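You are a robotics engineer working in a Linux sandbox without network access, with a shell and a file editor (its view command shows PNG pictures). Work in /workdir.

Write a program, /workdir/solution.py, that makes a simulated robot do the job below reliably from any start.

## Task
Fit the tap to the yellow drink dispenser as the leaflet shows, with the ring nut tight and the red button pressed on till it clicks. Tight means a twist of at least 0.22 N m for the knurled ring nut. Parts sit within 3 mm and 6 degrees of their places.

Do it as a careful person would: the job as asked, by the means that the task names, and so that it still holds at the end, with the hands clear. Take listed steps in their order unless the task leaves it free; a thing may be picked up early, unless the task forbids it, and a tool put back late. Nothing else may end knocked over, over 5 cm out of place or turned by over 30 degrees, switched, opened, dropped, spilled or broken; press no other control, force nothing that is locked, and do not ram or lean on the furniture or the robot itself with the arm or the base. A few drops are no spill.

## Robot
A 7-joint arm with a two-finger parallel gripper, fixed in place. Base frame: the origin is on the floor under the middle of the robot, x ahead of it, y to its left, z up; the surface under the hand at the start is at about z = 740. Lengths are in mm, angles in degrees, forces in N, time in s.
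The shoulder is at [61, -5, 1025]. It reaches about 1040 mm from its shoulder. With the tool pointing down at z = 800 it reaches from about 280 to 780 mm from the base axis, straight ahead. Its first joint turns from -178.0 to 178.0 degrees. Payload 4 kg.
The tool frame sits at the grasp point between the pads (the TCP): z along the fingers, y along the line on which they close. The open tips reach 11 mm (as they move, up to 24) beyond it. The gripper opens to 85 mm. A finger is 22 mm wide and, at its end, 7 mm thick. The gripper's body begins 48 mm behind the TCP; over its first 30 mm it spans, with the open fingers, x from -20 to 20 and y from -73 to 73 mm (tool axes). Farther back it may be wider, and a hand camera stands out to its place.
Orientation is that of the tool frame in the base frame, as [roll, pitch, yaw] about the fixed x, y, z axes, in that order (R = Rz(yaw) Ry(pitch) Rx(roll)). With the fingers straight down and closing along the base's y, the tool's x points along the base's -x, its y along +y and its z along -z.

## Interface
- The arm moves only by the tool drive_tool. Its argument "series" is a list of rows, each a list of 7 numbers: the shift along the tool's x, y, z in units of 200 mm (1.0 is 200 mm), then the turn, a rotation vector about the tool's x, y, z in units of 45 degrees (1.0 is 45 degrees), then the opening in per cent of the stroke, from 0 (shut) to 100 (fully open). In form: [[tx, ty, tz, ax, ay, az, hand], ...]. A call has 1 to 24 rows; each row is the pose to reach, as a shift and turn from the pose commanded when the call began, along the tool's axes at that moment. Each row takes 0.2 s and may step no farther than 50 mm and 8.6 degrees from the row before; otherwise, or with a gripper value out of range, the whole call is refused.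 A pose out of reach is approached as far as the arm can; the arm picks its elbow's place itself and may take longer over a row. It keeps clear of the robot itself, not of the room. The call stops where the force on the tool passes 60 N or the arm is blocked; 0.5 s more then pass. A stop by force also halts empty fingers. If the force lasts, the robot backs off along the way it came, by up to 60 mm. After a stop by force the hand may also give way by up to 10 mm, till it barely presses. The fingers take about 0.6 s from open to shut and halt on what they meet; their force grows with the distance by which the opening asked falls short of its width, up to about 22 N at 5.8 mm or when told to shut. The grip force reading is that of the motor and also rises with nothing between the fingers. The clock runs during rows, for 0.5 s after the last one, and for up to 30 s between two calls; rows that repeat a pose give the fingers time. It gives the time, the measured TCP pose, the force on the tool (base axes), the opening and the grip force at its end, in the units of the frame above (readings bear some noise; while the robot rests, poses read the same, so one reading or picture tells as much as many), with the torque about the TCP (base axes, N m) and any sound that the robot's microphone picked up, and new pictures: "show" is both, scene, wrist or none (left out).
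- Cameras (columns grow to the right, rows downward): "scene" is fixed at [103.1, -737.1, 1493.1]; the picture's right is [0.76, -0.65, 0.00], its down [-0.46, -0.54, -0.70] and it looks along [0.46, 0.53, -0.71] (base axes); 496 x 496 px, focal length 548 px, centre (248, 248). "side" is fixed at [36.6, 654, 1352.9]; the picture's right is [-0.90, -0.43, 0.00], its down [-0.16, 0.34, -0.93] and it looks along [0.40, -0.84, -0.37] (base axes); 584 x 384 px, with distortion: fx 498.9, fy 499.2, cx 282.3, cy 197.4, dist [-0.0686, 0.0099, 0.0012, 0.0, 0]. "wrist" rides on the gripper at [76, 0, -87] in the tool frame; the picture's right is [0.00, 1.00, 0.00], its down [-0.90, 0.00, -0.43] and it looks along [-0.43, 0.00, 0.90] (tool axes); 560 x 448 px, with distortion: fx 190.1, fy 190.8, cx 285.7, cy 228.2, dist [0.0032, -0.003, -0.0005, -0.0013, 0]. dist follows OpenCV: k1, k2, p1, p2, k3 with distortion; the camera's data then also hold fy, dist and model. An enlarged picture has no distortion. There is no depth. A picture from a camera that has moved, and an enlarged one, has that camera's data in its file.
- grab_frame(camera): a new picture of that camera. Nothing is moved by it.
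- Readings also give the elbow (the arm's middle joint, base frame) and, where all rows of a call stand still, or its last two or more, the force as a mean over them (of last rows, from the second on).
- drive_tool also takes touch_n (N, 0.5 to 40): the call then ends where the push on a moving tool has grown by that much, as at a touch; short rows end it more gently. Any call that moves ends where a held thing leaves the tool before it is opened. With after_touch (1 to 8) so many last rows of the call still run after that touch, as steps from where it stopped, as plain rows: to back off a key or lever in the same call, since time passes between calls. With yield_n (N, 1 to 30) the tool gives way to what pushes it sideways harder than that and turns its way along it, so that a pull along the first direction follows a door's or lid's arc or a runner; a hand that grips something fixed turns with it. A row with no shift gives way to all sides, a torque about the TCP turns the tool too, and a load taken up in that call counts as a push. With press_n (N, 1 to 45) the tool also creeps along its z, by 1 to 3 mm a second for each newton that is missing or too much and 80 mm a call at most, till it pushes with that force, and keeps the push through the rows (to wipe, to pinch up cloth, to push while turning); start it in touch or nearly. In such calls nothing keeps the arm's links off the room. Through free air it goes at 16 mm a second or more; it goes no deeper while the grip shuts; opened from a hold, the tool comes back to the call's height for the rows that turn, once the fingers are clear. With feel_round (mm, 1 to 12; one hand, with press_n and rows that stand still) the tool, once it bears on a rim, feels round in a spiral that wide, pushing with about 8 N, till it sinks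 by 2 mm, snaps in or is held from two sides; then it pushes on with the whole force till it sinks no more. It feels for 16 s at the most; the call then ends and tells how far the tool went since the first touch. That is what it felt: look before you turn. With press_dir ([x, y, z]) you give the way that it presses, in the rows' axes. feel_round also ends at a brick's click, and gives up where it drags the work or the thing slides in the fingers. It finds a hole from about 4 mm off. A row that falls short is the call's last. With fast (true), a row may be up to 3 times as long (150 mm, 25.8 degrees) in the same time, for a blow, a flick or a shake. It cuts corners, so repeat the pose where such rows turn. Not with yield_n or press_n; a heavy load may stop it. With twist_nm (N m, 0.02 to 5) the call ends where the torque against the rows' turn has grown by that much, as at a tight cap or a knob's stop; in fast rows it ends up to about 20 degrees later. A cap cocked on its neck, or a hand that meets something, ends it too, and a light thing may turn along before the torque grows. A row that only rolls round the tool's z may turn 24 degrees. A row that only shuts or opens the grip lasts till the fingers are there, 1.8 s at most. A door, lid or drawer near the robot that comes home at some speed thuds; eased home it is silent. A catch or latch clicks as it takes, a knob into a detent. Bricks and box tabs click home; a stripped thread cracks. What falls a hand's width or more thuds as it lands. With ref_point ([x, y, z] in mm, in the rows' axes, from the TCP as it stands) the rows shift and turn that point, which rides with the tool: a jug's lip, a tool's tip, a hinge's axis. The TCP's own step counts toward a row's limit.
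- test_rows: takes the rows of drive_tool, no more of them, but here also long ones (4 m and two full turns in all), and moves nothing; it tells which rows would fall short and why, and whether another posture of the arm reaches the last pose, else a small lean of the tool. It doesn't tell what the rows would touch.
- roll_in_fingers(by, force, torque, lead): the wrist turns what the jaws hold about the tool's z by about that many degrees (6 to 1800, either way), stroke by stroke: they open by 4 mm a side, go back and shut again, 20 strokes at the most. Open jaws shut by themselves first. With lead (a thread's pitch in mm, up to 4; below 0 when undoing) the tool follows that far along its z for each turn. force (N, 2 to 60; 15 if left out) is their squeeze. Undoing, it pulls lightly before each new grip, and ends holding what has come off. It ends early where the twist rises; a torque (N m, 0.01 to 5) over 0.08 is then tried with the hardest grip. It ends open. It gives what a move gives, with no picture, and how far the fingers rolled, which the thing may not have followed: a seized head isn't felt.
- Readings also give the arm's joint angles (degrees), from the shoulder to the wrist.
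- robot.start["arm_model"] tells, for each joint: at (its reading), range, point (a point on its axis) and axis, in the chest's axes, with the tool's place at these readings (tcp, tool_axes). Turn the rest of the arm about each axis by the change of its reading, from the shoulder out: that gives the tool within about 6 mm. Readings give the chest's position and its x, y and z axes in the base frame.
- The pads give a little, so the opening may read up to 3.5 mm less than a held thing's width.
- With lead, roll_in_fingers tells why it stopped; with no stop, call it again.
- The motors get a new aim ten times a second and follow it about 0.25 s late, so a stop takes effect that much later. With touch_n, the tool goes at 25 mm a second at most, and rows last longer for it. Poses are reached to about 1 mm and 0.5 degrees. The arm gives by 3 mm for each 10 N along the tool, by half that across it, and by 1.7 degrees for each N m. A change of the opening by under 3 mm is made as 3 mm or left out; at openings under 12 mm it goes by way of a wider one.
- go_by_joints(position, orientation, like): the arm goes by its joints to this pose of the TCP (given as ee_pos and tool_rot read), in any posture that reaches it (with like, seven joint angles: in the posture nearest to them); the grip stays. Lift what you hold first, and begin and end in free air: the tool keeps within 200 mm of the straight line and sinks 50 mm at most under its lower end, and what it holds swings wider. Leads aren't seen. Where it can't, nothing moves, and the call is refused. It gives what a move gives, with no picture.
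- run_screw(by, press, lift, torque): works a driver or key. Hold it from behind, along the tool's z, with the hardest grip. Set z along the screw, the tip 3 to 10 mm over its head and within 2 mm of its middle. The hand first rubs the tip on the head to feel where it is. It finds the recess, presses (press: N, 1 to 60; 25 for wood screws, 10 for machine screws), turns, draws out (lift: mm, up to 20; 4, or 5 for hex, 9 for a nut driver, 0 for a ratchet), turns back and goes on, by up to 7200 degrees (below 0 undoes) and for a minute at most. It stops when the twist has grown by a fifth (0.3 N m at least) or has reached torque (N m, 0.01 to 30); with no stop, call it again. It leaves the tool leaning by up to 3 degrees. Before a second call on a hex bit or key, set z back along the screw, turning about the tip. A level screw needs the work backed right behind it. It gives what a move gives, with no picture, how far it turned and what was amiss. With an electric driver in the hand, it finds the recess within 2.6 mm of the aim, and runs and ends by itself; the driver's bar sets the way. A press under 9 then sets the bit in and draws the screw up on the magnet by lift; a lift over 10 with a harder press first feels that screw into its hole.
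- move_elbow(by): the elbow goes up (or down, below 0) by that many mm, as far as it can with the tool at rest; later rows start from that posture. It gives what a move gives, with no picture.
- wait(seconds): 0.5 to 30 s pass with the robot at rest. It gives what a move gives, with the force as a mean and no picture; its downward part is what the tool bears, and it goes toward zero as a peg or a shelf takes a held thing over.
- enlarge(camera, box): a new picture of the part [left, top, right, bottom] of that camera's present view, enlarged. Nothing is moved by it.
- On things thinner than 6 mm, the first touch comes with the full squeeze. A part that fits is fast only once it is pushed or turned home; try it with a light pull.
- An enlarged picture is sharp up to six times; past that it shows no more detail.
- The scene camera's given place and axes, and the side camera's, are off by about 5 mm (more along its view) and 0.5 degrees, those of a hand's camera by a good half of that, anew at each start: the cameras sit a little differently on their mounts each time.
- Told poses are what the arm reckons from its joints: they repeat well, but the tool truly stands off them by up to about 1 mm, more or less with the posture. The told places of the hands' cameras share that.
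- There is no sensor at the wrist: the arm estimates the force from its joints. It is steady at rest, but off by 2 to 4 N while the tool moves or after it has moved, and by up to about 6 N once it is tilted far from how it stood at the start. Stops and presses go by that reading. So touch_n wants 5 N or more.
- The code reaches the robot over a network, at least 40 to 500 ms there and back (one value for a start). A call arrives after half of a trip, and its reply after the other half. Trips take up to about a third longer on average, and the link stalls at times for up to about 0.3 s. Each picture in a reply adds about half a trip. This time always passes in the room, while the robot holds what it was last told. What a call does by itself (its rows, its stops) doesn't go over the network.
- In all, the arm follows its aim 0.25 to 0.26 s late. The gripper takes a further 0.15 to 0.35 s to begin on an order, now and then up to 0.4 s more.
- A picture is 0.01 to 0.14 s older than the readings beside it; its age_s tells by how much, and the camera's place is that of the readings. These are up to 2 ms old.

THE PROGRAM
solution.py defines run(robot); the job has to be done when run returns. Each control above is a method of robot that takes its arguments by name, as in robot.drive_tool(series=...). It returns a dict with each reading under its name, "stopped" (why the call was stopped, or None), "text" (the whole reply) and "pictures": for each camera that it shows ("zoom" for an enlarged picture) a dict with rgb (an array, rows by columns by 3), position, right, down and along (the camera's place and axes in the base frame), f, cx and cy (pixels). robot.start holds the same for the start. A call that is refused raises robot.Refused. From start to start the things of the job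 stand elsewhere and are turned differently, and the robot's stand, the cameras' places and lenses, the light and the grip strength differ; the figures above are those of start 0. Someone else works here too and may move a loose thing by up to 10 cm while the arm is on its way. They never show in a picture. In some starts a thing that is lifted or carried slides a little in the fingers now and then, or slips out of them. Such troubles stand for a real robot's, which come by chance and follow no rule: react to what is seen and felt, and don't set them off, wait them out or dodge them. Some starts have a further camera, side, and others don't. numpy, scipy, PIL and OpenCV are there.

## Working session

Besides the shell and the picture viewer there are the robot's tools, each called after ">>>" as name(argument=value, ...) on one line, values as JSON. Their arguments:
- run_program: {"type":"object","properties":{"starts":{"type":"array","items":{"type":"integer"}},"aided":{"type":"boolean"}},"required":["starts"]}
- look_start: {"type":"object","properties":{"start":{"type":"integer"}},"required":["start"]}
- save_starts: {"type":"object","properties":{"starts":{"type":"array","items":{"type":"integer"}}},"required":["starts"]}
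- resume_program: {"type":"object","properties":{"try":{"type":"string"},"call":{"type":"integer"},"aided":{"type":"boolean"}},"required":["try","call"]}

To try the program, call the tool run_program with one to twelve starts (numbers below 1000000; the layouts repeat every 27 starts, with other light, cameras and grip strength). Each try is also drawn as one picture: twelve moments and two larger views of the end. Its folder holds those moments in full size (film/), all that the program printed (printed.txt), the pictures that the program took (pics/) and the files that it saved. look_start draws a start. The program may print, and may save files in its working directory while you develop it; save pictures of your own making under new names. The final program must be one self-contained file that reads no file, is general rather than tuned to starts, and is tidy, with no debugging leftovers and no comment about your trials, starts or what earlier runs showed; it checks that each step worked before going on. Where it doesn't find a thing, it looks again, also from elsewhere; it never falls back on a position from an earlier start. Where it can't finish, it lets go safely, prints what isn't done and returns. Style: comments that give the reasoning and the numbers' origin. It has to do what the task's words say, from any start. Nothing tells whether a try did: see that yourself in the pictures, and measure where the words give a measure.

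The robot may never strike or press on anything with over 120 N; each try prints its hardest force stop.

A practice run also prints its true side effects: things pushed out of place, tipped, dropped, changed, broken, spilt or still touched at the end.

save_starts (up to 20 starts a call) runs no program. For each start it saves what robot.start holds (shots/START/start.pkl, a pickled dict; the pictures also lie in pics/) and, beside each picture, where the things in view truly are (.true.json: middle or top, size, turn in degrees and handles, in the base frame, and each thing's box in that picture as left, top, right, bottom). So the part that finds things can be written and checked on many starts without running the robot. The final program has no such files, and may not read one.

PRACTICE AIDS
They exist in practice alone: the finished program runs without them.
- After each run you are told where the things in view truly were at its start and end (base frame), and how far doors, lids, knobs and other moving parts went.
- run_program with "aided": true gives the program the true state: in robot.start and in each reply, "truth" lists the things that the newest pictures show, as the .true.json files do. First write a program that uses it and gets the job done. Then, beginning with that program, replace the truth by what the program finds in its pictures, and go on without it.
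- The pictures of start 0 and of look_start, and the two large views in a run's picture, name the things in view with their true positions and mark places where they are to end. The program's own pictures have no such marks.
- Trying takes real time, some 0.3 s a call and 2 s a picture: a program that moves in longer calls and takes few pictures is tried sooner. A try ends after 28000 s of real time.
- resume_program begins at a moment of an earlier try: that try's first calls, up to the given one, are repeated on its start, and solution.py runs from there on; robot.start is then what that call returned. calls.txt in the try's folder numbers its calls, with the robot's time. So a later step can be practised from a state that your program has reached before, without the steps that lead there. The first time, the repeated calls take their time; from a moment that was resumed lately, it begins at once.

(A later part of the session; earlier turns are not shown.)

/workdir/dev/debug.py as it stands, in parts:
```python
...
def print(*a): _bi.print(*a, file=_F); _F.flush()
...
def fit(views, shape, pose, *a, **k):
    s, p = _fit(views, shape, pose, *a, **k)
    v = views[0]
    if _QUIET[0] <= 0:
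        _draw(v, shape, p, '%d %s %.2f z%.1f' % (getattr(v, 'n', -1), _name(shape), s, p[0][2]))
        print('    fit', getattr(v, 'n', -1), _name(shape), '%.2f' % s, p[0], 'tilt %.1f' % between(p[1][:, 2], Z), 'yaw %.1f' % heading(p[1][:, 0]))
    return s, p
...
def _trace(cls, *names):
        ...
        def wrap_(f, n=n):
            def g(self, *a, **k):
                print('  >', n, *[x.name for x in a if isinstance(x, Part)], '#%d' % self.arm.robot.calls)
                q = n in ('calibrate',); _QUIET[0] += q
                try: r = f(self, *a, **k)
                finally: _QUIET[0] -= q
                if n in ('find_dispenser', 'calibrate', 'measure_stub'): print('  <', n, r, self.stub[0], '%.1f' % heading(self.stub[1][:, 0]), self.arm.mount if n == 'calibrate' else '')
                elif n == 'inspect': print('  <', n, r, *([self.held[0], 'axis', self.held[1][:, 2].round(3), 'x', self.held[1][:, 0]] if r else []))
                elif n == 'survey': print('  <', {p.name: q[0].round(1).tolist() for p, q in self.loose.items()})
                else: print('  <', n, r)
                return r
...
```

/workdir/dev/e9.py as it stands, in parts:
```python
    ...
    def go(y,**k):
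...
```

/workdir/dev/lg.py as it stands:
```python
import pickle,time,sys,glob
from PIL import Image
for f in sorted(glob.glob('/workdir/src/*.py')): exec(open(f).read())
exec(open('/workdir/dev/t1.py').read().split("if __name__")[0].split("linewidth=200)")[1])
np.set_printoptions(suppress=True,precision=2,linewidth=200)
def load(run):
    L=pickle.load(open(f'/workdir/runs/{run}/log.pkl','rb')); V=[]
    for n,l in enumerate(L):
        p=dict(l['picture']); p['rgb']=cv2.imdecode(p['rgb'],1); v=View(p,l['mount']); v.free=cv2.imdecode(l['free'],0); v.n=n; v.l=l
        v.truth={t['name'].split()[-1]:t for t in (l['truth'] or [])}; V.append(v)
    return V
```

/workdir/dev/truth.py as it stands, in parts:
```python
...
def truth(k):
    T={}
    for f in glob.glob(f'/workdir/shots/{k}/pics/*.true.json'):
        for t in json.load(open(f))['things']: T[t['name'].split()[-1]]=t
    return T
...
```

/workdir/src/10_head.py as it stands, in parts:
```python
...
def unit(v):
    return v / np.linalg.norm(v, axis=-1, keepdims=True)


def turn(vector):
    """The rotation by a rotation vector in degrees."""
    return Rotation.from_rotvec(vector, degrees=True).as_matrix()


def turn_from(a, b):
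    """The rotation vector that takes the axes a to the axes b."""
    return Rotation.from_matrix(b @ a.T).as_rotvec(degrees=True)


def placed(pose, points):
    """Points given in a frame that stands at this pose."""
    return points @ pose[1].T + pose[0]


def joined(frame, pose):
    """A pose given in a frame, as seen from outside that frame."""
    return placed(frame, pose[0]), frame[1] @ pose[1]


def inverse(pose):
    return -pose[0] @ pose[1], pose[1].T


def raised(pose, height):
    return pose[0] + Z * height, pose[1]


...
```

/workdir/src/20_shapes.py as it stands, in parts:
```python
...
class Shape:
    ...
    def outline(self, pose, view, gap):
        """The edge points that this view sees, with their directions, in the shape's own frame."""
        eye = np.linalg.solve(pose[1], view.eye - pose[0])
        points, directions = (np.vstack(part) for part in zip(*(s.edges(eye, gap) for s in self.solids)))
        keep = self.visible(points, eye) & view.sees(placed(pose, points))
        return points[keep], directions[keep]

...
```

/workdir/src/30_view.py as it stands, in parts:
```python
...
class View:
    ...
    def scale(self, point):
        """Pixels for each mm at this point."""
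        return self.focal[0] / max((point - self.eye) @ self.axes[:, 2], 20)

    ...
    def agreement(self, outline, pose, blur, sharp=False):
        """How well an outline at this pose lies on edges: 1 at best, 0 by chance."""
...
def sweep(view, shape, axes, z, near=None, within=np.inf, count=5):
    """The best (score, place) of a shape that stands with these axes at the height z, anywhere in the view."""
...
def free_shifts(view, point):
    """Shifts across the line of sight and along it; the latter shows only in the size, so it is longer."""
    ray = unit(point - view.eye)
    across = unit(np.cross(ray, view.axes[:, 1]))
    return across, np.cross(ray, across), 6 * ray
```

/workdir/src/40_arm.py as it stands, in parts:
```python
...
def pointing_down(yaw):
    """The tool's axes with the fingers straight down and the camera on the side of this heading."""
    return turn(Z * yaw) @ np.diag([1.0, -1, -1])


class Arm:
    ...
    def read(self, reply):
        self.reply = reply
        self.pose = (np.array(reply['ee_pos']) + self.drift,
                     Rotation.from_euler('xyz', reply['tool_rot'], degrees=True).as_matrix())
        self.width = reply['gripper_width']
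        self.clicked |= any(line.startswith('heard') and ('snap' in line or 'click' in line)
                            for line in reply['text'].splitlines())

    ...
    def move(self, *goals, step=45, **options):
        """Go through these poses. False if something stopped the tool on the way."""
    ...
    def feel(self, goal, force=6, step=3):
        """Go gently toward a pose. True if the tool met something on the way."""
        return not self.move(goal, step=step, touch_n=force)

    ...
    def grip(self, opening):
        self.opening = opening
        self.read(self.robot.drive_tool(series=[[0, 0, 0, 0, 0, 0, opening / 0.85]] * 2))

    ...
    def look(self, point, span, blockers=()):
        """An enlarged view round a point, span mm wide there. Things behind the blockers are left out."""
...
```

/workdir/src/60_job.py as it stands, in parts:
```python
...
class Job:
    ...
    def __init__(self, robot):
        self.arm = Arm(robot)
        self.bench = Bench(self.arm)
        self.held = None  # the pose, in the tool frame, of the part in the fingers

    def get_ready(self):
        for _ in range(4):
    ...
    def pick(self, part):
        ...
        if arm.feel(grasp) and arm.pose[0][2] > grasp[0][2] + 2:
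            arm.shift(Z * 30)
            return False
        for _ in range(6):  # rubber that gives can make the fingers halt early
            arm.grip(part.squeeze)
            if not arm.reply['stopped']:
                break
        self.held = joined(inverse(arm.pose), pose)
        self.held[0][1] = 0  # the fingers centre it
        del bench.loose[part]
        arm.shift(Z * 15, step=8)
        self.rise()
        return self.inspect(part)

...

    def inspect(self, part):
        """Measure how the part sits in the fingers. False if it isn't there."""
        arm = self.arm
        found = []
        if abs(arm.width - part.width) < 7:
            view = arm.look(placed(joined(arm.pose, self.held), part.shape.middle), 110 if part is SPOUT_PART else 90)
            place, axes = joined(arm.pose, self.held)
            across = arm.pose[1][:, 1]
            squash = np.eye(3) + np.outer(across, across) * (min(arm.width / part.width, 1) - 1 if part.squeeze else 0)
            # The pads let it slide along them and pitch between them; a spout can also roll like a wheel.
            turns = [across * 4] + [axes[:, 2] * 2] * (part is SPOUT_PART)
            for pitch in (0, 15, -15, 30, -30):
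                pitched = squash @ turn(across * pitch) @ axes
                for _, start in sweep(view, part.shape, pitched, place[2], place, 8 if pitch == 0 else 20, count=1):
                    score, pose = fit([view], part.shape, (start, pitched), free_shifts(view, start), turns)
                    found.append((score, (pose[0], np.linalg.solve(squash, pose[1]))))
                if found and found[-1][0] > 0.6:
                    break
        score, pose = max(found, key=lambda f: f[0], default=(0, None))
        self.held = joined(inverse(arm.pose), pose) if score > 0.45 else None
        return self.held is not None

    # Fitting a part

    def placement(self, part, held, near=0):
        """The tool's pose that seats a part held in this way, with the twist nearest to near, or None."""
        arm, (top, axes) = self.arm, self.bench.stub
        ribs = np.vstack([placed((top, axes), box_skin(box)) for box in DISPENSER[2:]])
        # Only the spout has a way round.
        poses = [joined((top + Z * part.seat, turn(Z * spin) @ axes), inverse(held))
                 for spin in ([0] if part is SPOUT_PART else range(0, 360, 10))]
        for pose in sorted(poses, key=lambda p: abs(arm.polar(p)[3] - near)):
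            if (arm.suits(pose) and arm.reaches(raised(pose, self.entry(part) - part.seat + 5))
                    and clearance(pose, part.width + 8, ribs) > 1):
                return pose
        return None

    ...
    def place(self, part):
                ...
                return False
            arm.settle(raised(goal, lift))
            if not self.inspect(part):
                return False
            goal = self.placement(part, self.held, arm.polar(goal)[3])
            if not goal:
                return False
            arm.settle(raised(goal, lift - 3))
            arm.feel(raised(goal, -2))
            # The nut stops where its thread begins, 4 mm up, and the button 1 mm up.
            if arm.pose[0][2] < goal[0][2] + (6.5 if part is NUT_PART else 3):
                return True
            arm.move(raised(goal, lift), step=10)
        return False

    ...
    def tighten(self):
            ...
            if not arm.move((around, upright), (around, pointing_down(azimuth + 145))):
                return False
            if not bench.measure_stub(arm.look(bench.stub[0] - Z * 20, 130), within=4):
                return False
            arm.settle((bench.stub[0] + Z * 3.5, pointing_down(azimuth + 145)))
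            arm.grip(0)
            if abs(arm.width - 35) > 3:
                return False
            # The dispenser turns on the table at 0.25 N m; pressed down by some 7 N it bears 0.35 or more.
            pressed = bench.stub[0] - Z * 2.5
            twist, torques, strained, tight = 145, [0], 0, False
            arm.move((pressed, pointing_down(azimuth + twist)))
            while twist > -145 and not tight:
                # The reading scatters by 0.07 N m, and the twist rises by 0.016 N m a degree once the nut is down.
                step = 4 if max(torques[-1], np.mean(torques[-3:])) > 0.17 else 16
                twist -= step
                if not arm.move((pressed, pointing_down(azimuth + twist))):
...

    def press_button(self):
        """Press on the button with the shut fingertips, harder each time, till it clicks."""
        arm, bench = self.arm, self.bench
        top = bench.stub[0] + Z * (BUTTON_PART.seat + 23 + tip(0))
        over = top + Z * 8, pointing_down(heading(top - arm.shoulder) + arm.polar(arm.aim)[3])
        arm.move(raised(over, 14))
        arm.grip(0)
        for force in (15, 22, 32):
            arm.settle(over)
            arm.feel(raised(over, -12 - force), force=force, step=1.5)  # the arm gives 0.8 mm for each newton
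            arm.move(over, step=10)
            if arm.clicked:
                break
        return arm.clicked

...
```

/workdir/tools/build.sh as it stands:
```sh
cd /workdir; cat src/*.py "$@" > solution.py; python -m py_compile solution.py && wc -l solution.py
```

>>> resume_program(try="017_start4", call=209, aided=true)

```text
start 4: the program ran to its end; ended at 405 s after 61 calls; force stops 0; side effects: tap nut is still touched; picture: runs/018_start4/film.png
truly, at the start (base frame, mm): drink dispenser middle [319.0, -415.0, 840.0], turned -76.0 degrees; tap seal middle [140.0, -538.0, 752.0], turned -136.0 degrees; tap spout middle [165.0, -597.0, 758.0], turned -136.0 degrees; valve stem middle [76.0, -689.0, 760.0], turned 27.0 degrees; knurled ring nut middle [82.0, -767.0, 747.0], turned -33.0 degrees; tap button middle [224.0, -626.0, 759.0], turned -136.0 degrees; tap parts board middle [155.0, -609.0, 752.0], turned -136.0 degrees
truly, at the end (base frame, mm): drink dispenser middle [361.0, -351.0, 840.0], turned -76.0 degrees; tap seal middle [383.0, -433.0, 891.0], turned 159.0 degrees; tap spout middle [385.0, -448.0, 905.0], turned -76.0 degrees; valve stem middle [76.0, -689.0, 760.0], turned 27.0 degrees; knurled ring nut middle [382.0, -434.0, 922.0], turned -142.0 degrees; tap button middle [224.0, -626.0, 759.0], turned -136.0 degrees; dispenser leaflet middle [439.0, -754.0, 873.0], turned -147.0 degrees; tap parts board middle [155.0, -609.0, 752.0], turned -136.0 degrees
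1.0)
-185.6 -129.9 Tz 0.16 F [-1.7, 1.6, 1.7] [382.3, -433.2, 943.1] stopped in row 4: the torque grew by the amount asked; the commanded pose is now the measured one (41.0, -76.0, 117.0)
31.400000000000006 88.2 Tz 0.25 F [0.1, -0.4, 1.0] [382.4, -434.6, 942.7] stopped in row 3: the torque grew by the amount asked; the commanded pose is now the measured one (38.0, -76.0, 114.0)
87.2 87.4 Tz 0.32 F [-3.1, 1.4, 10.3] [382.3, -434.5, 942.7] None (37.0, -76.0, 113.0)
86.2 86.4 Tz 0.35 F [-2.8, 1.9, 10.1] [382.3, -434.6, 942.7] None (37.0, -76.0, 113.0)
85.2 85.3 Tz 0.29 F [-2.1, 0.9, 8.7] [382.3, -434.6, 942.7] None (36.0, -76.0, 112.0)
84.2 84.2 Tz 0.18 F [-2.1, -0.7, 7.9] [382.3, -434.6, 942.7] None (35.0, -76.0, 111.0)
83.2 83.1 Tz 0.1 F [-2.3, 0.0, 8.6] [382.3, -434.6, 942.7] None (34.0, -76.0, 110.0)
82.2 82.6 Tz 0.15 F [-1.1, -1.2, 7.7] [382.2, -434.6, 942.7] None (33.0, -76.0, 109.0)
22.200000000000003 22.4 Tz 0.01 F [-2.6, 1.7, 8.8] [381.5, -433.9, 942.5] None (-26.0, -76.0, 50.0)
-37.8 19.7 Tz 0.17 F [-1.9, 0.5, 4.0] [381.5, -434.0, 942.5] stopped in row 3: the torque grew by the amount asked; the commanded pose is now the measured one (-29.0, -76.0, 47.0)
18.7 18.7 Tz 0.11 F [-2.8, 1.4, 9.3] [381.5, -433.9, 942.4] None (-30.0, -76.0, 46.0)
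17.7 17.7 Tz 0.1 F [-3.9, 2.4, 9.5] [381.5, -433.9, 942.4] None (-30.0, -76.0, 46.0)
16.7 16.9 Tz 0.15 F [-4.4, 1.0, 9.2] [381.6, -433.9, 942.4] None (-31.0, -76.0, 45.0)
15.7 15.9 Tz 0.2 F [-3.1, 0.8, 9.8] [381.5, -433.9, 942.4] None (-32.0, -76.0, 44.0)
14.7 14.9 Tz 0.18 F [-3.0, 2.9, 9.9] [381.6, -433.8, 942.4] None (-33.0, -76.0, 43.0)
13.7 13.9 Tz 0.15 F [-2.8, 2.1, 10.4] [381.6, -433.8, 942.4] None (-34.0, -76.0, 42.0)
-46.3 -28.7 Tz 0.24 F [0.6, -0.2, 0.9] [381.7, -433.6, 942.0] stopped in row 13: the torque grew by the amount asked; the commanded pose is now the measured one (-76.0, -76.0, 0.0)
-29.7 -29.6 Tz 0.3 F [-3.0, 4.8, 7.7] [381.7, -433.6, 942.0] None (-77.0, -76.0, 359.0)
-30.7 -30.6 Tz 0.27 F [-2.9, 3.9, 8.5] [381.7, -433.6, 942.0] None (-78.0, -76.0, 358.0)
-31.7 -31.6 Tz 0.32 F [-3.7, 4.1, 9.6] [381.7, -433.5, 942.0] None (-79.0, -76.0, 357.0)
-32.7 -32.5 Tz 0.21 F [-3.7, 2.1, 8.9] [381.7, -433.5, 942.0] None (-80.0, -76.0, 356.0)
-33.7 -33.5 Tz 0.33 F [-2.9, 3.4, 8.9] [381.7, -433.4, 942.0] None (-81.0, -76.0, 355.0)
-34.7 -34.8 Tz 0.27 F [-4.4, 3.4, 10.0] [381.7, -433.4, 942.0] None (-82.0, -76.0, 354.0)
-94.7 -94.5 Tz 0.03 F [-5.0, 2.0, 8.6] [382.9, -432.8, 941.8] None (-142.0, -76.0, 294.0)
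```

```bash
cd /workdir && cat > tools/lag.py <<'E'
import sys,re,numpy as np
for run in sys.argv[1:]:
    print('==',run); on=False; rows=[]
    for l in open(f'/workdir/runs/{run}/trace.txt'):
        if '> tighten' in l: on=True
        if not on: continue
        m=re.search(r'#(\d+) drive (\d+) \S+ \[(.*?)\] \[(.*?)\] F \[(.*?)\] Tz (\S+) w (\S+)',l)
        if m and float(m[7])<40: rows.append((eval(m[4])[2],float(m[6])))
        if ('< measure_stub' in l or '< tighten' in l) and rows:
            r=np.array(rows[1:-1]); d=np.round(((r[:-1,0]-r[1:,0])%360)/4)*4
            cmd=r[0,0]-np.r_[0,np.cumsum(d)]; lag=(r[:,0]-cmd+180)%360-180
            print(' '.join('%.1f/%.2f'%(a,b) for a,b in zip(lag,r[:,1])))
            print('   sd lag %.2f Tz %.2f corr %.2f'%(lag[1:].std(),r[1:,1].std(),np.corrcoef(lag[1:],r[1:,1])[0,1])); rows=[]
        if '< tighten' in l: on=False
E
python tools/lag.py 017_start1 017_start4 017_start6
```

```text
== 017_start1
0.0/0.03 -0.1/0.04 -0.3/0.06 -0.2/-0.07 -0.1/-0.03 -0.2/-0.03 -0.3/-0.06 -0.3/0.03 -0.3/0.14 -0.3/0.10 -0.1/0.00 -0.4/0.19 -0.2/0.19 -0.2/0.14 -0.2/0.03 -0.2/0.04 0.0/-0.05 0.0/0.06 -0.1/-0.17 -0.3/0.10 -0.2/0.02 -0.1/0.00
   sd lag 0.10 Tz 0.09 corr -0.48
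0.0/0.22 0.1/0.06 0.3/0.26 0.4/0.24 0.4/0.18 0.4/0.08 0.0/0.11 0.3/0.06 0.3/0.12 0.4/-0.04 0.2/0.21 0.3/0.13 0.3/0.10 0.2/0.12 0.0/-0.09 0.2/0.00 0.2/0.04 0.2/-0.06 0.2/-0.01 0.1/-0.07 0.1/0.05 0.1/0.05 0.2/0.09
   sd lag 0.12 Tz 0.09 corr 0.44
0.0/-0.10 0.2/0.15 0.0/0.09 0.4/-0.11 0.1/-0.12 0.0/0.14 0.1/0.08 0.1/0.07 0.3/-0.01 0.1/0.03 -0.1/0.09 0.1/0.01 0.4/0.02 0.2/0.09 0.4/-0.01 0.3/0.17 0.1/0.10 0.3/0.09 0.2/0.05 0.2/-0.05
   sd lag 0.14 Tz 0.08 corr -0.32
0.0/-0.08 -0.2/0.20 0.0/0.13 -0.1/0.08 -0.2/0.06 -0.3/0.24 0.1/0.15 0.0/0.10 0.1/0.03 -0.1/0.03 -0.1/-0.08 0.1/0.18 0.0/0.06 -0.1/0.02 0.1/0.25 0.3/0.32 0.3/0.28 0.4/0.33 0.7/0.46 0.5/0.35 1.0/0.21 0.7/0.46 0.7/0.43 0.6/0.34 0.5/0.19 0.6/0.34
   sd lag 0.35 Tz 0.15 corr 0.73
== 017_start4
0.0/-0.05 -0.1/0.09 -0.1/0.00 0.0/0.08 -0.2/0.11 0.1/0.22 0.0/0.21 -0.1/0.15 0.1/0.10 -0.2/-0.10 0.0/0.13 0.0/0.08 -0.2/0.16 0.0/-0.08 -0.1/-0.04 -0.2/0.08 0.1/0.16 -0.2/0.11 0.0/0.12 -0.2/0.21 0.0/0.13 0.1/0.21 -0.2/0.32
   sd lag 0.11 Tz 0.10 corr 0.11
0.0/0.06 0.3/0.19 0.2/0.32 0.3/0.29 0.3/0.20 0.3/0.26 0.4/0.01 0.4/0.06 0.3/0.03 0.2/0.22 0.4/0.26 0.2/0.11 0.2/0.11 0.1/0.14 0.3/0.01 0.4/0.18 0.4/0.05 0.6/0.20 0.1/0.16 0.5/0.10 0.4/0.22 0.3/0.15 0.3/0.12 0.4/0.15 0.4/0.23 0.0/0.09 0.4/0.04 0.2/0.13 0.3/0.13
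   sd lag 0.13 Tz 0.08 corr -0.02
0.0/0.12 0.3/0.08 0.4/0.08 0.4/0.05 0.3/0.01 0.2/0.10 0.3/0.24 0.4/0.24 0.4/0.30 0.4/0.25 0.7/0.19 0.5/0.12 0.4/0.12 0.3/0.08 0.6/0.09 0.5/0.08 0.4/0.22 0.5/0.28 0.5/0.23 0.5/0.24 0.4/0.23 0.5/0.39 0.3/0.19 0.2/0.19 0.5/0.11 0.6/0.12 0.5/0.04 0.5/0.19 0.5/0.21 0.5/0.13 0.6/0.11 0.4/0.23
   sd lag 0.12 Tz 0.09 corr 0.07
0.0/0.00 0.4/-0.02 0.2/0.02 0.3/0.16 0.5/0.01 0.4/0.23 0.4/0.22 0.4/0.08 0.1/0.33 0.5/0.18 0.4/0.20 0.4/0.07 0.3/0.23 0.3/0.22 0.5/0.10 0.3/0.16 0.4/0.13 0.3/0.07 0.3/0.09 1.0/0.34 1.2/0.44 1.1/0.35 1.1/0.51
   sd lag 0.30 Tz 0.14 corr 0.68
== 017_start6
0.0/0.03 0.3/0.13 0.4/-0.06 0.1/0.04 0.1/0.12 0.1/0.05 0.3/-0.09 0.4/-0.20 0.0/0.10 0.3/-0.05 0.2/0.00 0.2/-0.05 0.1/0.05 0.4/0.04 0.2/0.16 0.5/-0.06 0.3/0.01 0.5/0.03 0.1/0.04 0.2/0.26
   sd lag 0.14 Tz 0.10 corr -0.47
0.0/0.06 0.2/-0.01 0.2/0.08 0.3/0.07 0.1/0.01 0.5/0.04 0.3/-0.04 0.3/0.09 0.5/-0.10 0.2/-0.02 0.2/0.09 0.4/0.10 0.5/0.21 0.2/0.04 0.4/0.09 0.2/0.04 0.2/0.05 0.5/0.03 0.5/0.08 0.3/0.11
   sd lag 0.13 Tz 0.06 corr 0.17
0.0/0.01 0.4/0.02 0.3/0.00 0.3/0.04 0.2/0.10 0.4/0.14 0.1/0.17 0.5/0.18 0.5/0.15 0.2/0.10 0.3/0.07 0.5/0.07 0.3/0.19 0.3/0.06 0.4/-0.06 0.3/0.07 0.2/-0.02 0.2/-0.05 0.2/0.06 0.4/0.16 0.4/0.11
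   sd lag 0.11 Tz 0.07 corr 0.20
0.0/0.01 0.3/0.34 0.3/0.13 0.5/0.10 0.3/0.03 0.2/0.24 0.3/-0.01 0.4/0.09 0.5/0.16 0.0/0.05 0.2/0.15 0.4/0.07 0.4/-0.07 0.4/-0.06 0.6/0.03 1.0/0.38 1.1/0.48 1.1/0.50 1.2/0.39
   sd lag 0.34 Tz 0.17 corr 0.72
```

```bash
cd /workdir && cat > /tmp/a.py <<'E'
exec(open('/workdir/dev/lg.py').read())
import re
for run in ('017_start0','017_start1','017_start4','017_start6'):
    V=load(run)
    tr=open(f'/workdir/runs/{run}/trace.txt').read()
    ns=[int(m) for m in re.findall(r'> inspect seal #\d+\n    fit (\d+) seal',tr)]
    for n in ns[:5]:
        v=V[n]; tool=v.l['pose']; w=v.l['width']; t=v.truth['seal']
        tl=(np.array(t['centre'])-Z*4-tool[0])@tool[1]
        def pose(a,mode):
            sx,sy=1+a[4]*.03,1+a[3]*.03
            if mode=='area': sx=1/sy
            S=tool[1]@np.diag([sx,sy,1])@tool[1].T
            return placed(tool,np.array([0,0,22.5])+a[:3]*[1,1,1]), S@turn(tool[1][:,1]*a[5]*4)
        out=[]
        for mode in ('free','area'):
            a=np.array([0,0,0,(w+1-36)/36/.03,-(w+1-36)/36/.03,0.])
            for blur in (.6,.3,.13,.13):
                o=SEAL.outline(pose(a,mode),v,1.0); b=max(.7,blur*v.scale(tool[0]))
                r=minimize(lambda a:-v.agreement(o,pose(a,mode),b,True),a,method='Nelder-Mead',options=dict(initial_simplex=np.vstack([a,a+np.eye(6)*blur*1.5]),xatol=.005,fatol=1,maxfev=900)); a=r.x
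            out.append('%s %.2f p %s sy %.3f sx %.3f'%(mode,v.agreement(o,pose(a,mode),b),a[:3]+[0,0,22.5],1+a[3]*.03,1+a[4]*.03 if mode=='free' else 0))
        print(run[-6:],n,'w',w,'true',tl.round(1),'|',' | '.join(out))
E
python /tmp/a.py
```

```text
start0 17 w 32.4 true [ 0.  -1.2 23.2] | free 0.85 p [-0.47  0.17 23.8 ] sy 0.933 sx 1.005 | area 0.85 p [-2.48  0.24 26.72] sy 0.958 sx 0.000
start0 18 w 32.4 true [ 1.6  0.3 23.4] | free 0.86 p [ 0.06 -0.22 23.5 ] sy 0.931 sx 0.999 | area 0.85 p [-2.19 -0.14 26.78] sy 0.959 sx 0.000
start0 20 w 32.4 true [ 1.2  1.  23.8] | free 0.81 p [ 1.97 -0.25 20.67] sy 0.908 sx 0.956 | area 0.80 p [-2.29 -0.11 26.87] sy 0.962 sx 0.000
start0 21 w 34.8 true [ 1.4  0.6 23.4] | free 0.83 p [ 0.92 -0.29 22.34] sy 0.995 sx 0.988 | area 0.83 p [ 0.44 -0.27 23.05] sy 1.002 sx 0.000
start0 23 w 34.8 true [ 2.   0.7 22.9] | free 0.82 p [ 0.37 -0.24 23.39] sy 1.005 sx 0.997 | area 0.82 p [ 0.43 -0.24 23.31] sy 1.004 sx 0.000
start1 16 w 32.4 true [-0.9 -0.8 25.2] | free 0.82 p [ 0.39 -0.15 23.53] sy 0.926 sx 0.983 | area 0.83 p [-2.6  -0.06 27.67] sy 0.963 sx 0.000
start1 17 w 32.4 true [ 0.   0.3 25.1] | free 0.75 p [-1.16 -0.09 25.43] sy 0.946 sx 1.018 | area 0.75 p [-2.25 -0.05 26.96] sy 0.962 sx 0.000
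start1 19 w 32.4 true [-0.1 -0.3 24.7] | free 0.72 p [-0.44  0.06 24.47] sy 0.932 sx 1.002 | area 0.72 p [-2.66  0.14 27.52] sy 0.958 sx 0.000
start1 20 w 34.7 true [ 0.2  0.5 25. ] | free 0.74 p [ 0.38 -0.15 23.4 ] sy 0.997 sx 0.993 | area 0.74 p [ 0.05 -0.15 23.84] sy 1.001 sx 0.000
start1 22 w 34.7 true [-0.1 -0.4 25.4] | free 0.75 p [ 3.72 -0.35 18.67] sy 0.951 sx 0.925 | area 0.75 p [-0.16 -0.24 24.  ] sy 1.001 sx 0.000
start4 22 w 31.9 true [-1.4 -0.3 24.4] | free 0.83 p [-1.48  0.23 26.24] sy 0.911 sx 1.007 | area 0.83 p [-4.22  0.13 30.26] sy 0.945 sx 0.000
start4 23 w 31.9 true [-1.1  0.7 25.5] | free 0.83 p [-2.01 -0.07 27.47] sy 0.917 sx 1.016 | area 0.82 p [-4.29 -0.16 30.83] sy 0.944 sx 0.000
start4 25 w 31.9 true [-1.6  0.8 25.1] | free 0.79 p [-0.66 -0.02 25.46] sy 0.902 sx 0.986 | area 0.79 p [-4.44 -0.18 31.  ] sy 0.946 sx 0.000
start6 22 w 32.5 true [ 1.2 -0.  24.9] | free 0.85 p [-0.14  0.06 24.11] sy 0.914 sx 1.000 | area 0.85 p [-2.97  0.04 27.95] sy 0.950 sx 0.000
start6 23 w 32.5 true [ 0.6 -0.  24.7] | free 0.80 p [-0.72  0.05 24.67] sy 0.919 sx 1.007 | area 0.80 p [-3.18  0.05 28.  ] sy 0.950 sx 0.000
start6 25 w 32.5 true [ 0.8 -0.4 24.6] | free 0.76 p [-0.06  0.03 23.73] sy 0.910 sx 0.989 | area 0.75 p [-3.28  0.02 28.1 ] sy 0.948 sx 0.000
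```

```bash
cd /workdir && python - <<'E'
p='src/60_job.py'; s=open(p).read()
s=s.replace('''        self.held = None  # the pose, in the tool frame, of the part in the fingers
''','''        self.held = None  # the pose, in the tool frame, of the part in the fingers
        self.sightings = 0  # how many measurements that pose rests on
''')
s=s.replace('''        self.held[0][1] = 0  # the fingers centre it
''','''        self.held[0][1] = 0  # the fingers centre it
        self.sightings = 3  # the table's known height makes this worth several pictures
''')
a=s.index('    def inspect'); b=s.index('    # Fitting a part')
s=s[:a]+'''    def inspect(self, part):
        """Measure how the part sits in the fingers. False if it isn't there."""
        arm = self.arm
        found = []
        place, axes = joined(arm.pose, self.held)
        if abs(arm.width - part.width) < 7:
            view = arm.look(placed((place, axes), part.shape.middle), 110 if part is SPOUT_PART else 90)
            place, axes = joined(arm.pose, self.held)
            across = arm.pose[1][:, 1]
            # Rubber is flattened between the pads, which themselves give by 1.1 mm.
            squash = np.eye(3) - np.outer(across, across) * max(1 - (arm.width + 1.1) / part.width, 0) * (part.squeeze > 0)
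            # The pads let it slide along them and pitch between them; a spout can also roll like a wheel.
            turns = [across * 4] + [axes[:, 2] * 2] * (part is SPOUT_PART)
            for pitch in (0, 15, -15, 30, -30):
                pitched = squash @ turn(across * pitch) @ axes
                for _, start in sweep(view, part.shape, pitched, place[2], place, 8 if pitch == 0 else 20, count=1):
                    score, pose = fit([view], part.shape, (start, pitched), free_shifts(view, start), turns)
                    found.append((score, (pose[0], np.linalg.solve(squash, pose[1]))))
                if found and found[-1][0] > 0.6:
                    break
        score, pose = max(found, key=lambda f: f[0], default=(0, None))
        if score < 0.45:
            self.held = None
            return False
        # One picture gives the distance only to 1 or 2 mm and the pitch to 2 degrees. So long as the part
        # shows no sign of having slid, these are averaged with what was known.
        before, now = placed((place, axes), part.shape.middle), placed(pose, part.shape.middle)
        ray, pitch = unit(now - view.eye), turn_from(axes, pose[1])
        slid = np.linalg.norm(np.cross(now - before, ray)) > 1.2 or np.linalg.norm(pitch) > 4
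        self.sightings = 1 if slid else self.sightings + 1
        axes = turn(pitch / self.sightings) @ axes
        middle = now - ray * ((now - before) @ ray) * (1 - 1 / self.sightings)
        self.held = joined(inverse(arm.pose), (middle - axes @ part.shape.middle, axes))
        return True

'''+s[b:]
s=s.replace('''            arm.feel(raised(goal, -2))
            # The nut stops where its thread begins, 4 mm up, and the button 1 mm up.
            if arm.pose[0][2] < goal[0][2] + (6.5 if part is NUT_PART else 3):
                return True
''','''            for force in (7, 10, 10):  # a ring that rubs on the thread stops the hand early
                arm.feel(raised(goal, -1.5), force)
                # The nut stops where its thread begins, 4 mm up, and the button 1 mm up.
                if arm.pose[0][2] < goal[0][2] + (6.5 if part is NUT_PART else 3):
                    return True
''')
a=s.index("            # The dispenser turns on the table at"); b=s.index('    def press_button')
s=s[:a]+'''            if self.stroke(azimuth):
                return True
        return False

    def stroke(self, azimuth):
        """Turn the gripped nut as far as the wrist goes, and let go. True if it became tight on the way."""
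        arm = self.arm
        # The dispenser turns along on the table at 0.25 N m; pressed down by 10 N it bears about 0.4.
        pressed = self.bench.stub[0] - Z * 2.5
        arm.move((pressed, pointing_down(azimuth + 145)))
        # The torque shows in its reading and in the hand's lag, 1.7 degrees for each N m. Each scatters by
        # 0.08 N m and has an offset, so their mean is compared with what it was while the nut ran free.
        readings, twists, twist, tight = [], [0], 145, False
        while twist > -145 and not tight:
            twist -= 4 if twists[-1] > 0.12 else 16  # from free to tight takes about 20 degrees
            axes = pointing_down(azimuth + twist)
            if not arm.move((pressed, axes)):
                break
            readings.append((arm.reply['ft_torque'][2] + turn_from(axes, arm.pose[1])[2] / 1.7) / 2)
            twists.append(readings[-1] - np.median([0.1, 0.1, 0.1] + readings[:-5]))
            # If it stays up for long and rises no more, the fingers or the dispenser are slipping.
            tight = sum(twists[-3:]) / 3 > 0.29 or sum(twists[-6:]) / 6 > 0.23
        arm.move((pressed + Z * 5, arm.pose[1]))
        arm.grip(48)
        return tight

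'''+s[b:]
open(p,'w').write(s)
p='dev/debug.py'; s=open(p).read()
s=s.replace("'axis', self.held[1][:, 2].round(3), 'x', self.held[1][:, 0]]","'axis', self.held[1][:, 2].round(3), 'x', self.held[1][:, 0], 'n', self.sightings]")
open(p,'w').write(s)
E
sed -n '/def tighten/,/def stroke/p' src/60_job.py; sh tools/build.sh dev/debug.py
```

```text
    def tighten(self):
        """Screw the nut down, from a hand that stands open round it. True once it has taken well over 0.22 N m."""
        arm, bench = self.arm, self.bench
        for _ in range(8):  # it runs free for about three turns, and a stroke is 290 degrees
            azimuth = heading(bench.stub[0] - arm.shoulder)
            # The fingertips are on the nut's lower half, and 8 mm over the spout's nozzle.
            around = bench.stub[0] + Z * 3.5
            upright = pointing_down(azimuth + arm.polar(arm.aim)[3])
            if not arm.move((around, upright), (around, pointing_down(azimuth + 145))):
                return False
            if not bench.measure_stub(arm.look(bench.stub[0] - Z * 20, 130), within=4):
                return False
            arm.settle((bench.stub[0] + Z * 3.5, pointing_down(azimuth + 145)))
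            arm.grip(0)
            if abs(arm.width - 35) > 3:
                return False
            if self.stroke(azimuth):
                return True
        return False

    def stroke(self, azimuth):
1179 solution.py
```

```bash
cd /workdir && sed -i 's/twist -= 4 if twists\[-1\] > 0.12 else 16 /twist -= 16 if readings and twists[-1] < 0.12 else 4 /' src/60_job.py && sh tools/build.sh dev/debug.py
```

```text
1179 solution.py
```

>>> run_program(starts=[0,2,3,5,7,8,9,10,11,12,13], aided=true)

```text
start 0: the program ran to its end; ended at 663 s after 359 calls; force stops 0; side effects: none; picture: runs/019_start0/film.png
truly, at the start (base frame, mm): drink dispenser middle [531.0, -186.0, 840.0], turned -47.0 degrees; tap seal middle [434.0, -384.0, 752.0], turned 113.0 degrees; tap spout middle [493.0, -424.0, 758.0], turned -90.0 degrees; valve stem middle [438.0, -569.0, 760.0], turned -109.0 degrees; knurled ring nut middle [496.0, -561.0, 747.0], turned 153.0 degrees; tap button middle [555.0, -402.0, 759.0], turned -90.0 degrees
truly, at the end (base frame, mm): drink dispenser middle [536.0, -183.0, 840.0], turned -51.0 degrees; tap seal middle [589.0, -250.0, 891.0], turned 48.0 degrees; tap spout middle [597.0, -260.0, 905.0], turned -52.0 degrees; valve stem middle [589.0, -249.0, 930.0], turned -170.0 degrees; knurled ring nut middle [589.0, -250.0, 922.0], turned -101.0 degrees; tap button middle [589.0, -250.0, 944.0], turned 9.0 degrees; dispenser leaflet middle [819.0, -319.0, 873.0], turned -97.0 degrees; tap parts board middle [495.0, -440.0, 752.0], turned -90.0 degrees
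END real 363 s, 359 calls, 72 looks

start 2: the program ran to its end; ended at 469 s after 304 calls; force stops 0; side effects: none; picture: runs/019_start2/film.png
truly, at the start (base frame, mm): drink dispenser middle [521.0, -163.0, 840.0], turned -80.0 degrees; tap seal middle [433.0, -402.0, 752.0], turned -90.0 degrees; tap spout middle [493.0, -424.0, 758.0], turned -90.0 degrees; valve stem middle [520.0, -545.0, 760.0], turned -39.0 degrees; knurled ring nut middle [453.0, -513.0, 755.0], turned 93.0 degrees; tap button middle [564.0, -435.0, 759.0], turned 8.0 degrees
truly, at the end (base frame, mm): drink dispenser middle [522.0, -164.0, 840.0], turned -82.0 degrees; tap seal middle [535.0, -249.0, 891.0], turned -13.0 degrees; tap spout middle [537.0, -262.0, 905.0], turned -82.0 degrees; valve stem middle [534.0, -248.0, 930.0], turned -111.0 degrees; knurled ring nut middle [534.0, -248.0, 922.0], turned -171.0 degrees; tap button middle [534.0, -248.0, 944.0], turned -67.0 degrees; tap parts board middle [495.0, -440.0, 752.0], turned -90.0 degrees; dispenser leaflet middle [794.0, -205.0, 873.0], turned -83.0 degrees
truly, parts that move: brown mailer right front ear turns from 90 (shut) to 0 (open) degrees: -0 at the start, -0 to -0 on the way, -0 at the end; brown mailer front wall turns from 90 (shut) to 0 (open) degrees: 0 at the start, 0 to 0 on the way, 0 at the end; brown mailer left front ear turns from 90 (shut) to 0 (open) degrees: -0 at the start, -0 to -0 on the way, -0 at the end
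END real 297 s, 304 calls, 60 looks

start 3: the program ran to its end; ended at 603 s after 306 calls; force stops 0; side effects: none; picture: runs/019_start3/film.png
truly, at the start (base frame, mm): drink dispenser middle [345.0, -409.0, 840.0], turned -133.0 degrees; tap seal middle [105.0, -617.0, 752.0], turned -132.0 degrees; tap spout middle [184.0, -576.0, 758.0], turned 38.0 degrees; valve stem middle [31.0, -719.0, 760.0], turned 68.0 degrees; knurled ring nut middle [87.0, -752.0, 747.0], turned 36.0 degrees; tap button middle [214.0, -641.0, 759.0], turned -135.0 degrees; tap parts board middle [145.0, -626.0, 752.0], turned -135.0 degrees
truly, at the end (base frame, mm): drink dispenser middle [345.0, -410.0, 840.0], turned -133.0 degrees; tap seal middle [287.0, -473.0, 891.0], turned -65.0 degrees; tap spout middle [277.0, -482.0, 905.0], turned -133.0 degrees; valve stem middle [287.0, -473.0, 930.0], turned -165.0 degrees; knurled ring nut middle [287.0, -472.0, 922.0], turned 13.0 degrees; tap button middle [287.0, -472.0, 944.0], turned -28.0 degrees; tap parts board middle [145.0, -626.0, 752.0], turned -135.0 degrees; dispenser leaflet middle [529.0, -723.0, 873.0], turned -148.0 degrees
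truly, parts that move: brown mailer front wall turns from 90 (shut) to 0 (open) degrees: 0 at the start, 0 to 0 on the way, 0 at the end; brown mailer right front ear turns from 90 (shut) to 0 (open) degrees: -0 at the start, -0 to -0 on the way, -0 at the end; brown mailer left front ear turns from 90 (shut) to 0 (open) degrees: -0 at the start, -0 to -0 on the way, -0 at the end
END real 320 s, 306 calls, 60 looks

start 5: the program ran to its end; ended at 487 s after 312 calls; force stops 0; side effects: none; picture: runs/019_start5/film.png
truly, at the start (base frame, mm): drink dispenser middle [322.0, -486.0, 840.0], turned -89.0 degrees; tap seal middle [107.0, -590.0, 752.0], turned -136.0 degrees; tap spout middle [133.0, -648.0, 758.0], turned -136.0 degrees; valve stem middle [74.0, -766.0, 760.0], turned 31.0 degrees; knurled ring nut middle [3.0, -709.0, 747.0], turned -90.0 degrees; tap button middle [192.0, -678.0, 759.0], turned -136.0 degrees
truly, at the end (base frame, mm): drink dispenser middle [244.0, -462.0, 840.0], turned -90.0 degrees; tap seal middle [244.0, -548.0, 891.0], turned -30.0 degrees; tap spout middle [244.0, -561.0, 905.0], turned -90.0 degrees; valve stem middle [244.0, -547.0, 930.0], turned -84.0 degrees; knurled ring nut middle [244.0, -547.0, 922.0], turned 21.0 degrees; tap button middle [244.0, -547.0, 945.0], turned 43.0 degrees; tap parts board middle [123.0, -660.0, 752.0], turned -136.0 degrees; dispenser leaflet middle [486.0, -754.0, 873.0], turned -133.0 degrees
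END real 300 s, 312 calls, 64 looks

start 7: the program ran to its end; ended at 104 s after 55 calls; force stops 0; side effects: none; picture: runs/019_start7/film.png
truly, at the start (base frame, mm): drink dispenser middle [258.0, -404.0, 840.0], turned -105.0 degrees; tap seal middle [21.0, -516.0, 752.0], turned -136.0 degrees; tap spout middle [47.0, -575.0, 758.0], turned -136.0 degrees; valve stem middle [-11.0, -695.0, 760.0], turned 13.0 degrees; knurled ring nut middle [-14.0, -623.0, 755.0], turned 144.0 degrees; tap button middle [105.0, -605.0, 759.0], turned -136.0 degrees
truly, at the end (base frame, mm): drink dispenser middle [258.0, -404.0, 840.0], turned -105.0 degrees; tap seal middle [237.0, -487.0, 891.0], turned -39.0 degrees; tap spout middle [47.0, -575.0, 758.0], turned -136.0 degrees; valve stem middle [-11.0, -695.0, 760.0], turned 13.0 degrees; knurled ring nut middle [-14.0, -623.0, 755.0], turned 144.0 degrees; tap button middle [105.0, -605.0, 759.0], turned -136.0 degrees; dispenser leaflet middle [338.0, -739.0, 873.0], turned -144.0 degrees; tap parts board middle [36.0, -587.0, 752.0], turned -136.0 degrees
Trouble('place failed') END real 95 s, 55 calls, 21 looks

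start 8: the program ran to its end; ended at 510 s after 322 calls; force stops 0; side effects: none; picture: runs/019_start8/film.png
truly, at the start (base frame, mm): drink dispenser middle [334.0, -447.0, 840.0], turned 146.0 degrees; tap seal middle [134.0, -555.0, 752.0], turned -139.0 degrees; tap spout middle [157.0, -615.0, 758.0], turned -139.0 degrees; valve stem middle [5.0, -676.0, 760.0], turned -32.0 degrees; knurled ring nut middle [44.0, -724.0, 747.0], turned 147.0 degrees; tap button middle [214.0, -647.0, 759.0], turned -139.0 degrees
truly, at the end (base frame, mm): drink dispenser middle [348.0, -359.0, 840.0], turned 142.0 degrees; tap seal middle [281.0, -308.0, 891.0], turned 164.0 degrees; tap spout middle [269.0, -298.0, 905.0], turned 142.0 degrees; valve stem middle [280.0, -307.0, 930.0], turned 99.0 degrees; knurled ring nut middle [280.0, -307.0, 922.0], turned 75.0 degrees; tap button middle [280.0, -307.0, 944.0], turned -27.0 degrees; tap parts board middle [146.0, -628.0, 752.0], turned -139.0 degrees
truly, parts that move: brown mailer right front ear turns from 90 (shut) to 0 (open) degrees: -0 at the start, -0 to -0 on the way, -0 at the end; brown mailer front wall turns from 90 (shut) to 0 (open) degrees: 0 at the start, 0 to 0 on the way, 0 at the end; brown mailer left front ear turns from 90 (shut) to 0 (open) degrees: -0 at the start, -0 to -0 on the way, -0 at the end
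END real 306 s, 322 calls, 66 looks

start 9: the program ran to its end; ended at 444 s after 299 calls; force stops 0; side effects: none; picture: runs/019_start9/film.png
truly, at the start (base frame, mm): drink dispenser middle [458.0, -67.0, 840.0], turned -47.0 degrees; tap seal middle [385.0, -296.0, 752.0], turned -95.0 degrees; tap spout middle [443.0, -323.0, 758.0], turned -95.0 degrees; valve stem middle [499.0, -471.0, 760.0], turned -106.0 degrees; knurled ring nut middle [393.0, -464.0, 747.0], turned 60.0 degrees; tap button middle [509.0, -357.0, 759.0], turned 126.0 degrees; tap parts board middle [443.0, -339.0, 752.0], turned -95.0 degrees
truly, at the end (base frame, mm): drink dispenser middle [458.0, -67.0, 840.0], turned -47.0 degrees; tap seal middle [517.0, -129.0, 891.0], turned -161.0 degrees; tap spout middle [526.0, -140.0, 905.0], turned -47.0 degrees; valve stem middle [517.0, -129.0, 930.0], turned 18.0 degrees; knurled ring nut middle [517.0, -129.0, 922.0], turned 165.0 degrees; tap button middle [517.0, -129.0, 944.0], turned 63.0 degrees; dispenser leaflet middle [772.0, -145.0, 873.0], turned -92.0 degrees; tap parts board middle [444.0, -339.0, 752.0], turned -95.0 degrees
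END real 291 s, 299 calls, 58 looks

start 10: the program ran to its end; ended at 539 s after 319 calls; force stops 0; side effects: none; picture: runs/019_start10/film.png
truly, at the start (base frame, mm): drink dispenser middle [265.0, -489.0, 840.0], turned -48.0 degrees; tap seal middle [93.0, -520.0, 752.0], turned -135.0 degrees; tap spout middle [120.0, -578.0, 758.0], turned -135.0 degrees; valve stem middle [38.0, -692.0, 760.0], turned -136.0 degrees; knurled ring nut middle [3.0, -659.0, 747.0], turned -46.0 degrees; tap button middle [165.0, -622.0, 759.0], turned 172.0 degrees; dispenser leaflet middle [563.0, -605.0, 873.0], turned -144.0 degrees
truly, at the end (base frame, mm): drink dispenser middle [268.0, -487.0, 840.0], turned -51.0 degrees; tap seal middle [321.0, -553.0, 891.0], turned -24.0 degrees; tap spout middle [330.0, -564.0, 905.0], turned -52.0 degrees; valve stem middle [322.0, -554.0, 930.0], turned 162.0 degrees; knurled ring nut middle [321.0, -553.0, 922.0], turned 59.0 degrees; tap button middle [321.0, -554.0, 945.0], turned -89.0 degrees; dispenser leaflet middle [563.0, -605.0, 873.0], turned -144.0 degrees; tap parts board middle [110.0, -590.0, 752.0], turned -135.0 degrees
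truly, parts that move: brown mailer right front ear turns from 90 (shut) to 0 (open) degrees: -0 at the start, -0 to -0 on the way, -0 at the end; brown mailer right inner wall turns from 90 (shut) to 0 (open) degrees: 0 at the start, 0 to 0 on the way, 0 at the end; brown mailer right outer wall turns from 90 (shut) to 0 (open) degrees: -0 at the start, -0 to -0 on the way, -0 at the end; brown mailer front wall turns from 90 (shut) to 0 (open) degrees: 0 at the start, 0 to 0 on the way, 0 at the end; brown mailer left front ear turns from 90 (shut) to 0 (open) degrees: -0 at the start, -0 to -0 on the way, -0 at the end; brown mailer left outer wall turns from 90 (shut) to 0 (open) degrees: -0 at the start, -0 to -0 on the way, -0 at the end
END real 323 s, 319 calls, 67 looks

start 11: the program ran to its end; ended at 528 s after 329 calls; force stops 0; side effects: none; picture: runs/019_start11/film.png
truly, at the start (base frame, mm): drink dispenser middle [432.0, -95.0, 840.0], turned -80.0 degrees; tap seal middle [400.0, -352.0, 752.0], turned -92.0 degrees; tap spout middle [460.0, -376.0, 758.0], turned -92.0 degrees; valve stem middle [448.0, -434.0, 768.0], turned 157.0 degrees; knurled ring nut middle [440.0, -512.0, 747.0], turned -114.0 degrees; tap button middle [513.0, -368.0, 759.0], turned -139.0 degrees
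truly, at the end (base frame, mm): drink dispenser middle [361.0, -31.0, 840.0], turned -81.0 degrees; tap seal middle [375.0, -115.0, 891.0], turned -12.0 degrees; tap spout middle [377.0, -128.0, 905.0], turned -81.0 degrees; valve stem middle [375.0, -115.0, 930.0], turned 97.0 degrees; knurled ring nut middle [375.0, -115.0, 922.0], turned -10.0 degrees; tap button middle [375.0, -115.0, 944.0], turned -29.0 degrees; tap parts board middle [462.0, -392.0, 752.0], turned -91.0 degrees; dispenser leaflet middle [745.0, -114.0, 873.0], turned -72.0 degrees
END real 308 s, 329 calls, 69 looks

start 12: the program ran to its end; ended at 281 s after 152 calls; force stops 0; side effects: tap spout is still touched; picture: runs/019_start12/film.png
truly, at the start (base frame, mm): drink dispenser middle [372.0, -460.0, 840.0], turned 122.0 degrees; tap seal middle [214.0, -540.0, 752.0], turned 106.0 degrees; tap spout middle [164.0, -603.0, 758.0], turned 88.0 degrees; valve stem middle [230.0, -694.0, 768.0], turned -135.0 degrees; knurled ring nut middle [148.0, -732.0, 747.0], turned 174.0 degrees; tap button middle [285.0, -641.0, 759.0], turned -135.0 degrees
truly, at the end (base frame, mm): drink dispenser middle [371.0, -460.0, 840.0], turned 122.0 degrees; tap seal middle [327.0, -387.0, 891.0], turned -141.0 degrees; tap spout middle [321.0, -375.0, 956.0], turned 113.0 degrees; valve stem middle [230.0, -694.0, 768.0], turned -135.0 degrees; knurled ring nut middle [148.0, -732.0, 747.0], turned 174.0 degrees; tap button middle [285.0, -641.0, 759.0], turned -135.0 degrees; tap parts board middle [216.0, -626.0, 752.0], turned -135.0 degrees; dispenser leaflet middle [611.0, -698.0, 873.0], turned -129.0 degrees
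Trouble('place failed') END real 199 s, 152 calls, 47 looks

start 13: the program ran to its end; ended at 452 s after 288 calls; force stops 0; side effects: none; picture: runs/019_start13/film.png
truly, at the start (base frame, mm): drink dispenser middle [328.0, -333.0, 840.0], turned -156.0 degrees; tap seal middle [95.0, -444.0, 752.0], turned -136.0 degrees; tap spout middle [121.0, -502.0, 758.0], turned -136.0 degrees; valve stem middle [62.0, -665.0, 760.0], turned -135.0 degrees; knurled ring nut middle [18.0, -625.0, 747.0], turned 124.0 degrees; tap button middle [180.0, -532.0, 759.0], turned -136.0 degrees; dispenser leaflet middle [471.0, -653.0, 873.0], turned -126.0 degrees
truly, at the end (base frame, mm): drink dispenser middle [328.0, -334.0, 840.0], turned -157.0 degrees; tap seal middle [250.0, -368.0, 891.0], turned 39.0 degrees; tap spout middle [237.0, -373.0, 905.0], turned -161.0 degrees; valve stem middle [250.0, -368.0, 930.0], turned 158.0 degrees; knurled ring nut middle [250.0, -367.0, 922.0], turned -126.0 degrees; tap button middle [250.0, -367.0, 944.0], turned -33.0 degrees; tap parts board middle [111.0, -515.0, 752.0], turned -136.0 degrees; dispenser leaflet middle [471.0, -653.0, 873.0], turned -126.0 degrees
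END real 286 s, 288 calls, 58 looks
```

```bash
cd /workdir && for k in 0 2 3 5 8 9 10 11 13; do echo "== $k $(tail -1 runs/019_start$k/trace.txt) $(grep -c '> press_button' runs/019_start$k/trace.txt) $(grep 'heard' runs/019_start$k/trace.txt | sed 's/.*#\([0-9]*\) .*\(\[[-0-9., ]*\]\) \[.*heard: \([a-z]*\).*/#\1 \2 \3/' | tr '\n' ' ')"; python tools/lag.py 019_start$k | tail -2 | head -1 | awk '{s=""; for(i=(NF>11?NF-11:1);i<=NF;i++) s=s" "$i; print s}'; done
```

```text
== 0 done True 1 #357 [588.1, -247.9, 979.1] snap 
 0.0/0.13 0.2/0.17 0.0/0.06 0.6/0.27 0.4/0.35 0.1/0.24 0.4/0.46 0.5/0.40 0.2/0.27
== 2 done True 0 #297 [535.0, -248.7, 962.0] snap 
 -0.1/0.02 0.2/0.19 0.2/0.05 0.3/-0.04 0.1/0.05 0.2/0.07 0.0/0.05 0.1/0.08 0.1/-0.01 0.3/0.12 0.8/0.59 0.8/0.48
== 3 done True 1 #304 [285.9, -472.5, 979.7] snap 
 0.1/-0.20 -0.1/0.07 0.4/0.05 0.3/0.02 0.3/-0.12 0.4/-0.09 0.3/-0.07 0.1/0.01 0.2/0.15 0.7/0.22 0.8/0.50 0.5/0.40
== 5 done True 0 #277 [193.3, -676.8, 1028.2] thud #306 [244.3, -546.3, 962.4] snap 
 -0.2/0.01 0.1/-0.16 0.2/0.00 0.3/-0.11 0.0/-0.02 -0.1/0.10 0.2/-0.14 -0.1/0.00 0.3/-0.04 0.7/0.35 0.7/0.28 0.7/0.51
== 8 done True 1 #320 [281.1, -306.7, 978.8] snap 
 0.2/0.00 0.4/0.08 0.6/0.16 0.1/0.10 0.1/0.16 0.3/0.19 0.5/0.25 0.5/0.32 0.5/0.35 0.9/0.25 1.0/0.28 1.4/0.42
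== 9 done True 1 #297 [516.3, -129.4, 979.5] snap 
 -0.1/-0.10 0.0/-0.11 0.0/0.00 -0.1/-0.01 0.0/-0.03 -0.1/-0.08 0.0/-0.03 -0.1/0.09 0.1/0.02 0.6/0.16 0.5/0.24 0.7/0.23
== 10 done True 0 #313 [321.0, -552.8, 962.9] snap 
 0.1/0.01 0.0/0.09 0.0/0.11 -0.1/0.14 0.1/0.20 0.1/0.12 0.0/0.23 0.0/0.15 0.2/0.16 0.3/0.39 0.5/0.44 0.6/0.38
== 11 done True 1 #327 [373.5, -115.1, 978.8] snap 
 -0.2/0.21 -0.3/0.13 -0.1/0.16 -0.3/0.03 -0.2/-0.03 -0.1/0.18 -0.1/0.00 0.0/0.09 0.0/0.05 0.5/0.37 0.8/0.54 0.9/0.60
== 13 done True 1 #286 [250.3, -367.5, 979.1] snap 
 -0.1/0.28 -0.1/0.23 0.1/0.14 -0.2/0.05 -0.2/-0.05 0.0/0.05 0.1/0.19 0.2/0.25 0.4/0.30 0.7/0.35 0.6/0.51 0.6/0.56
```

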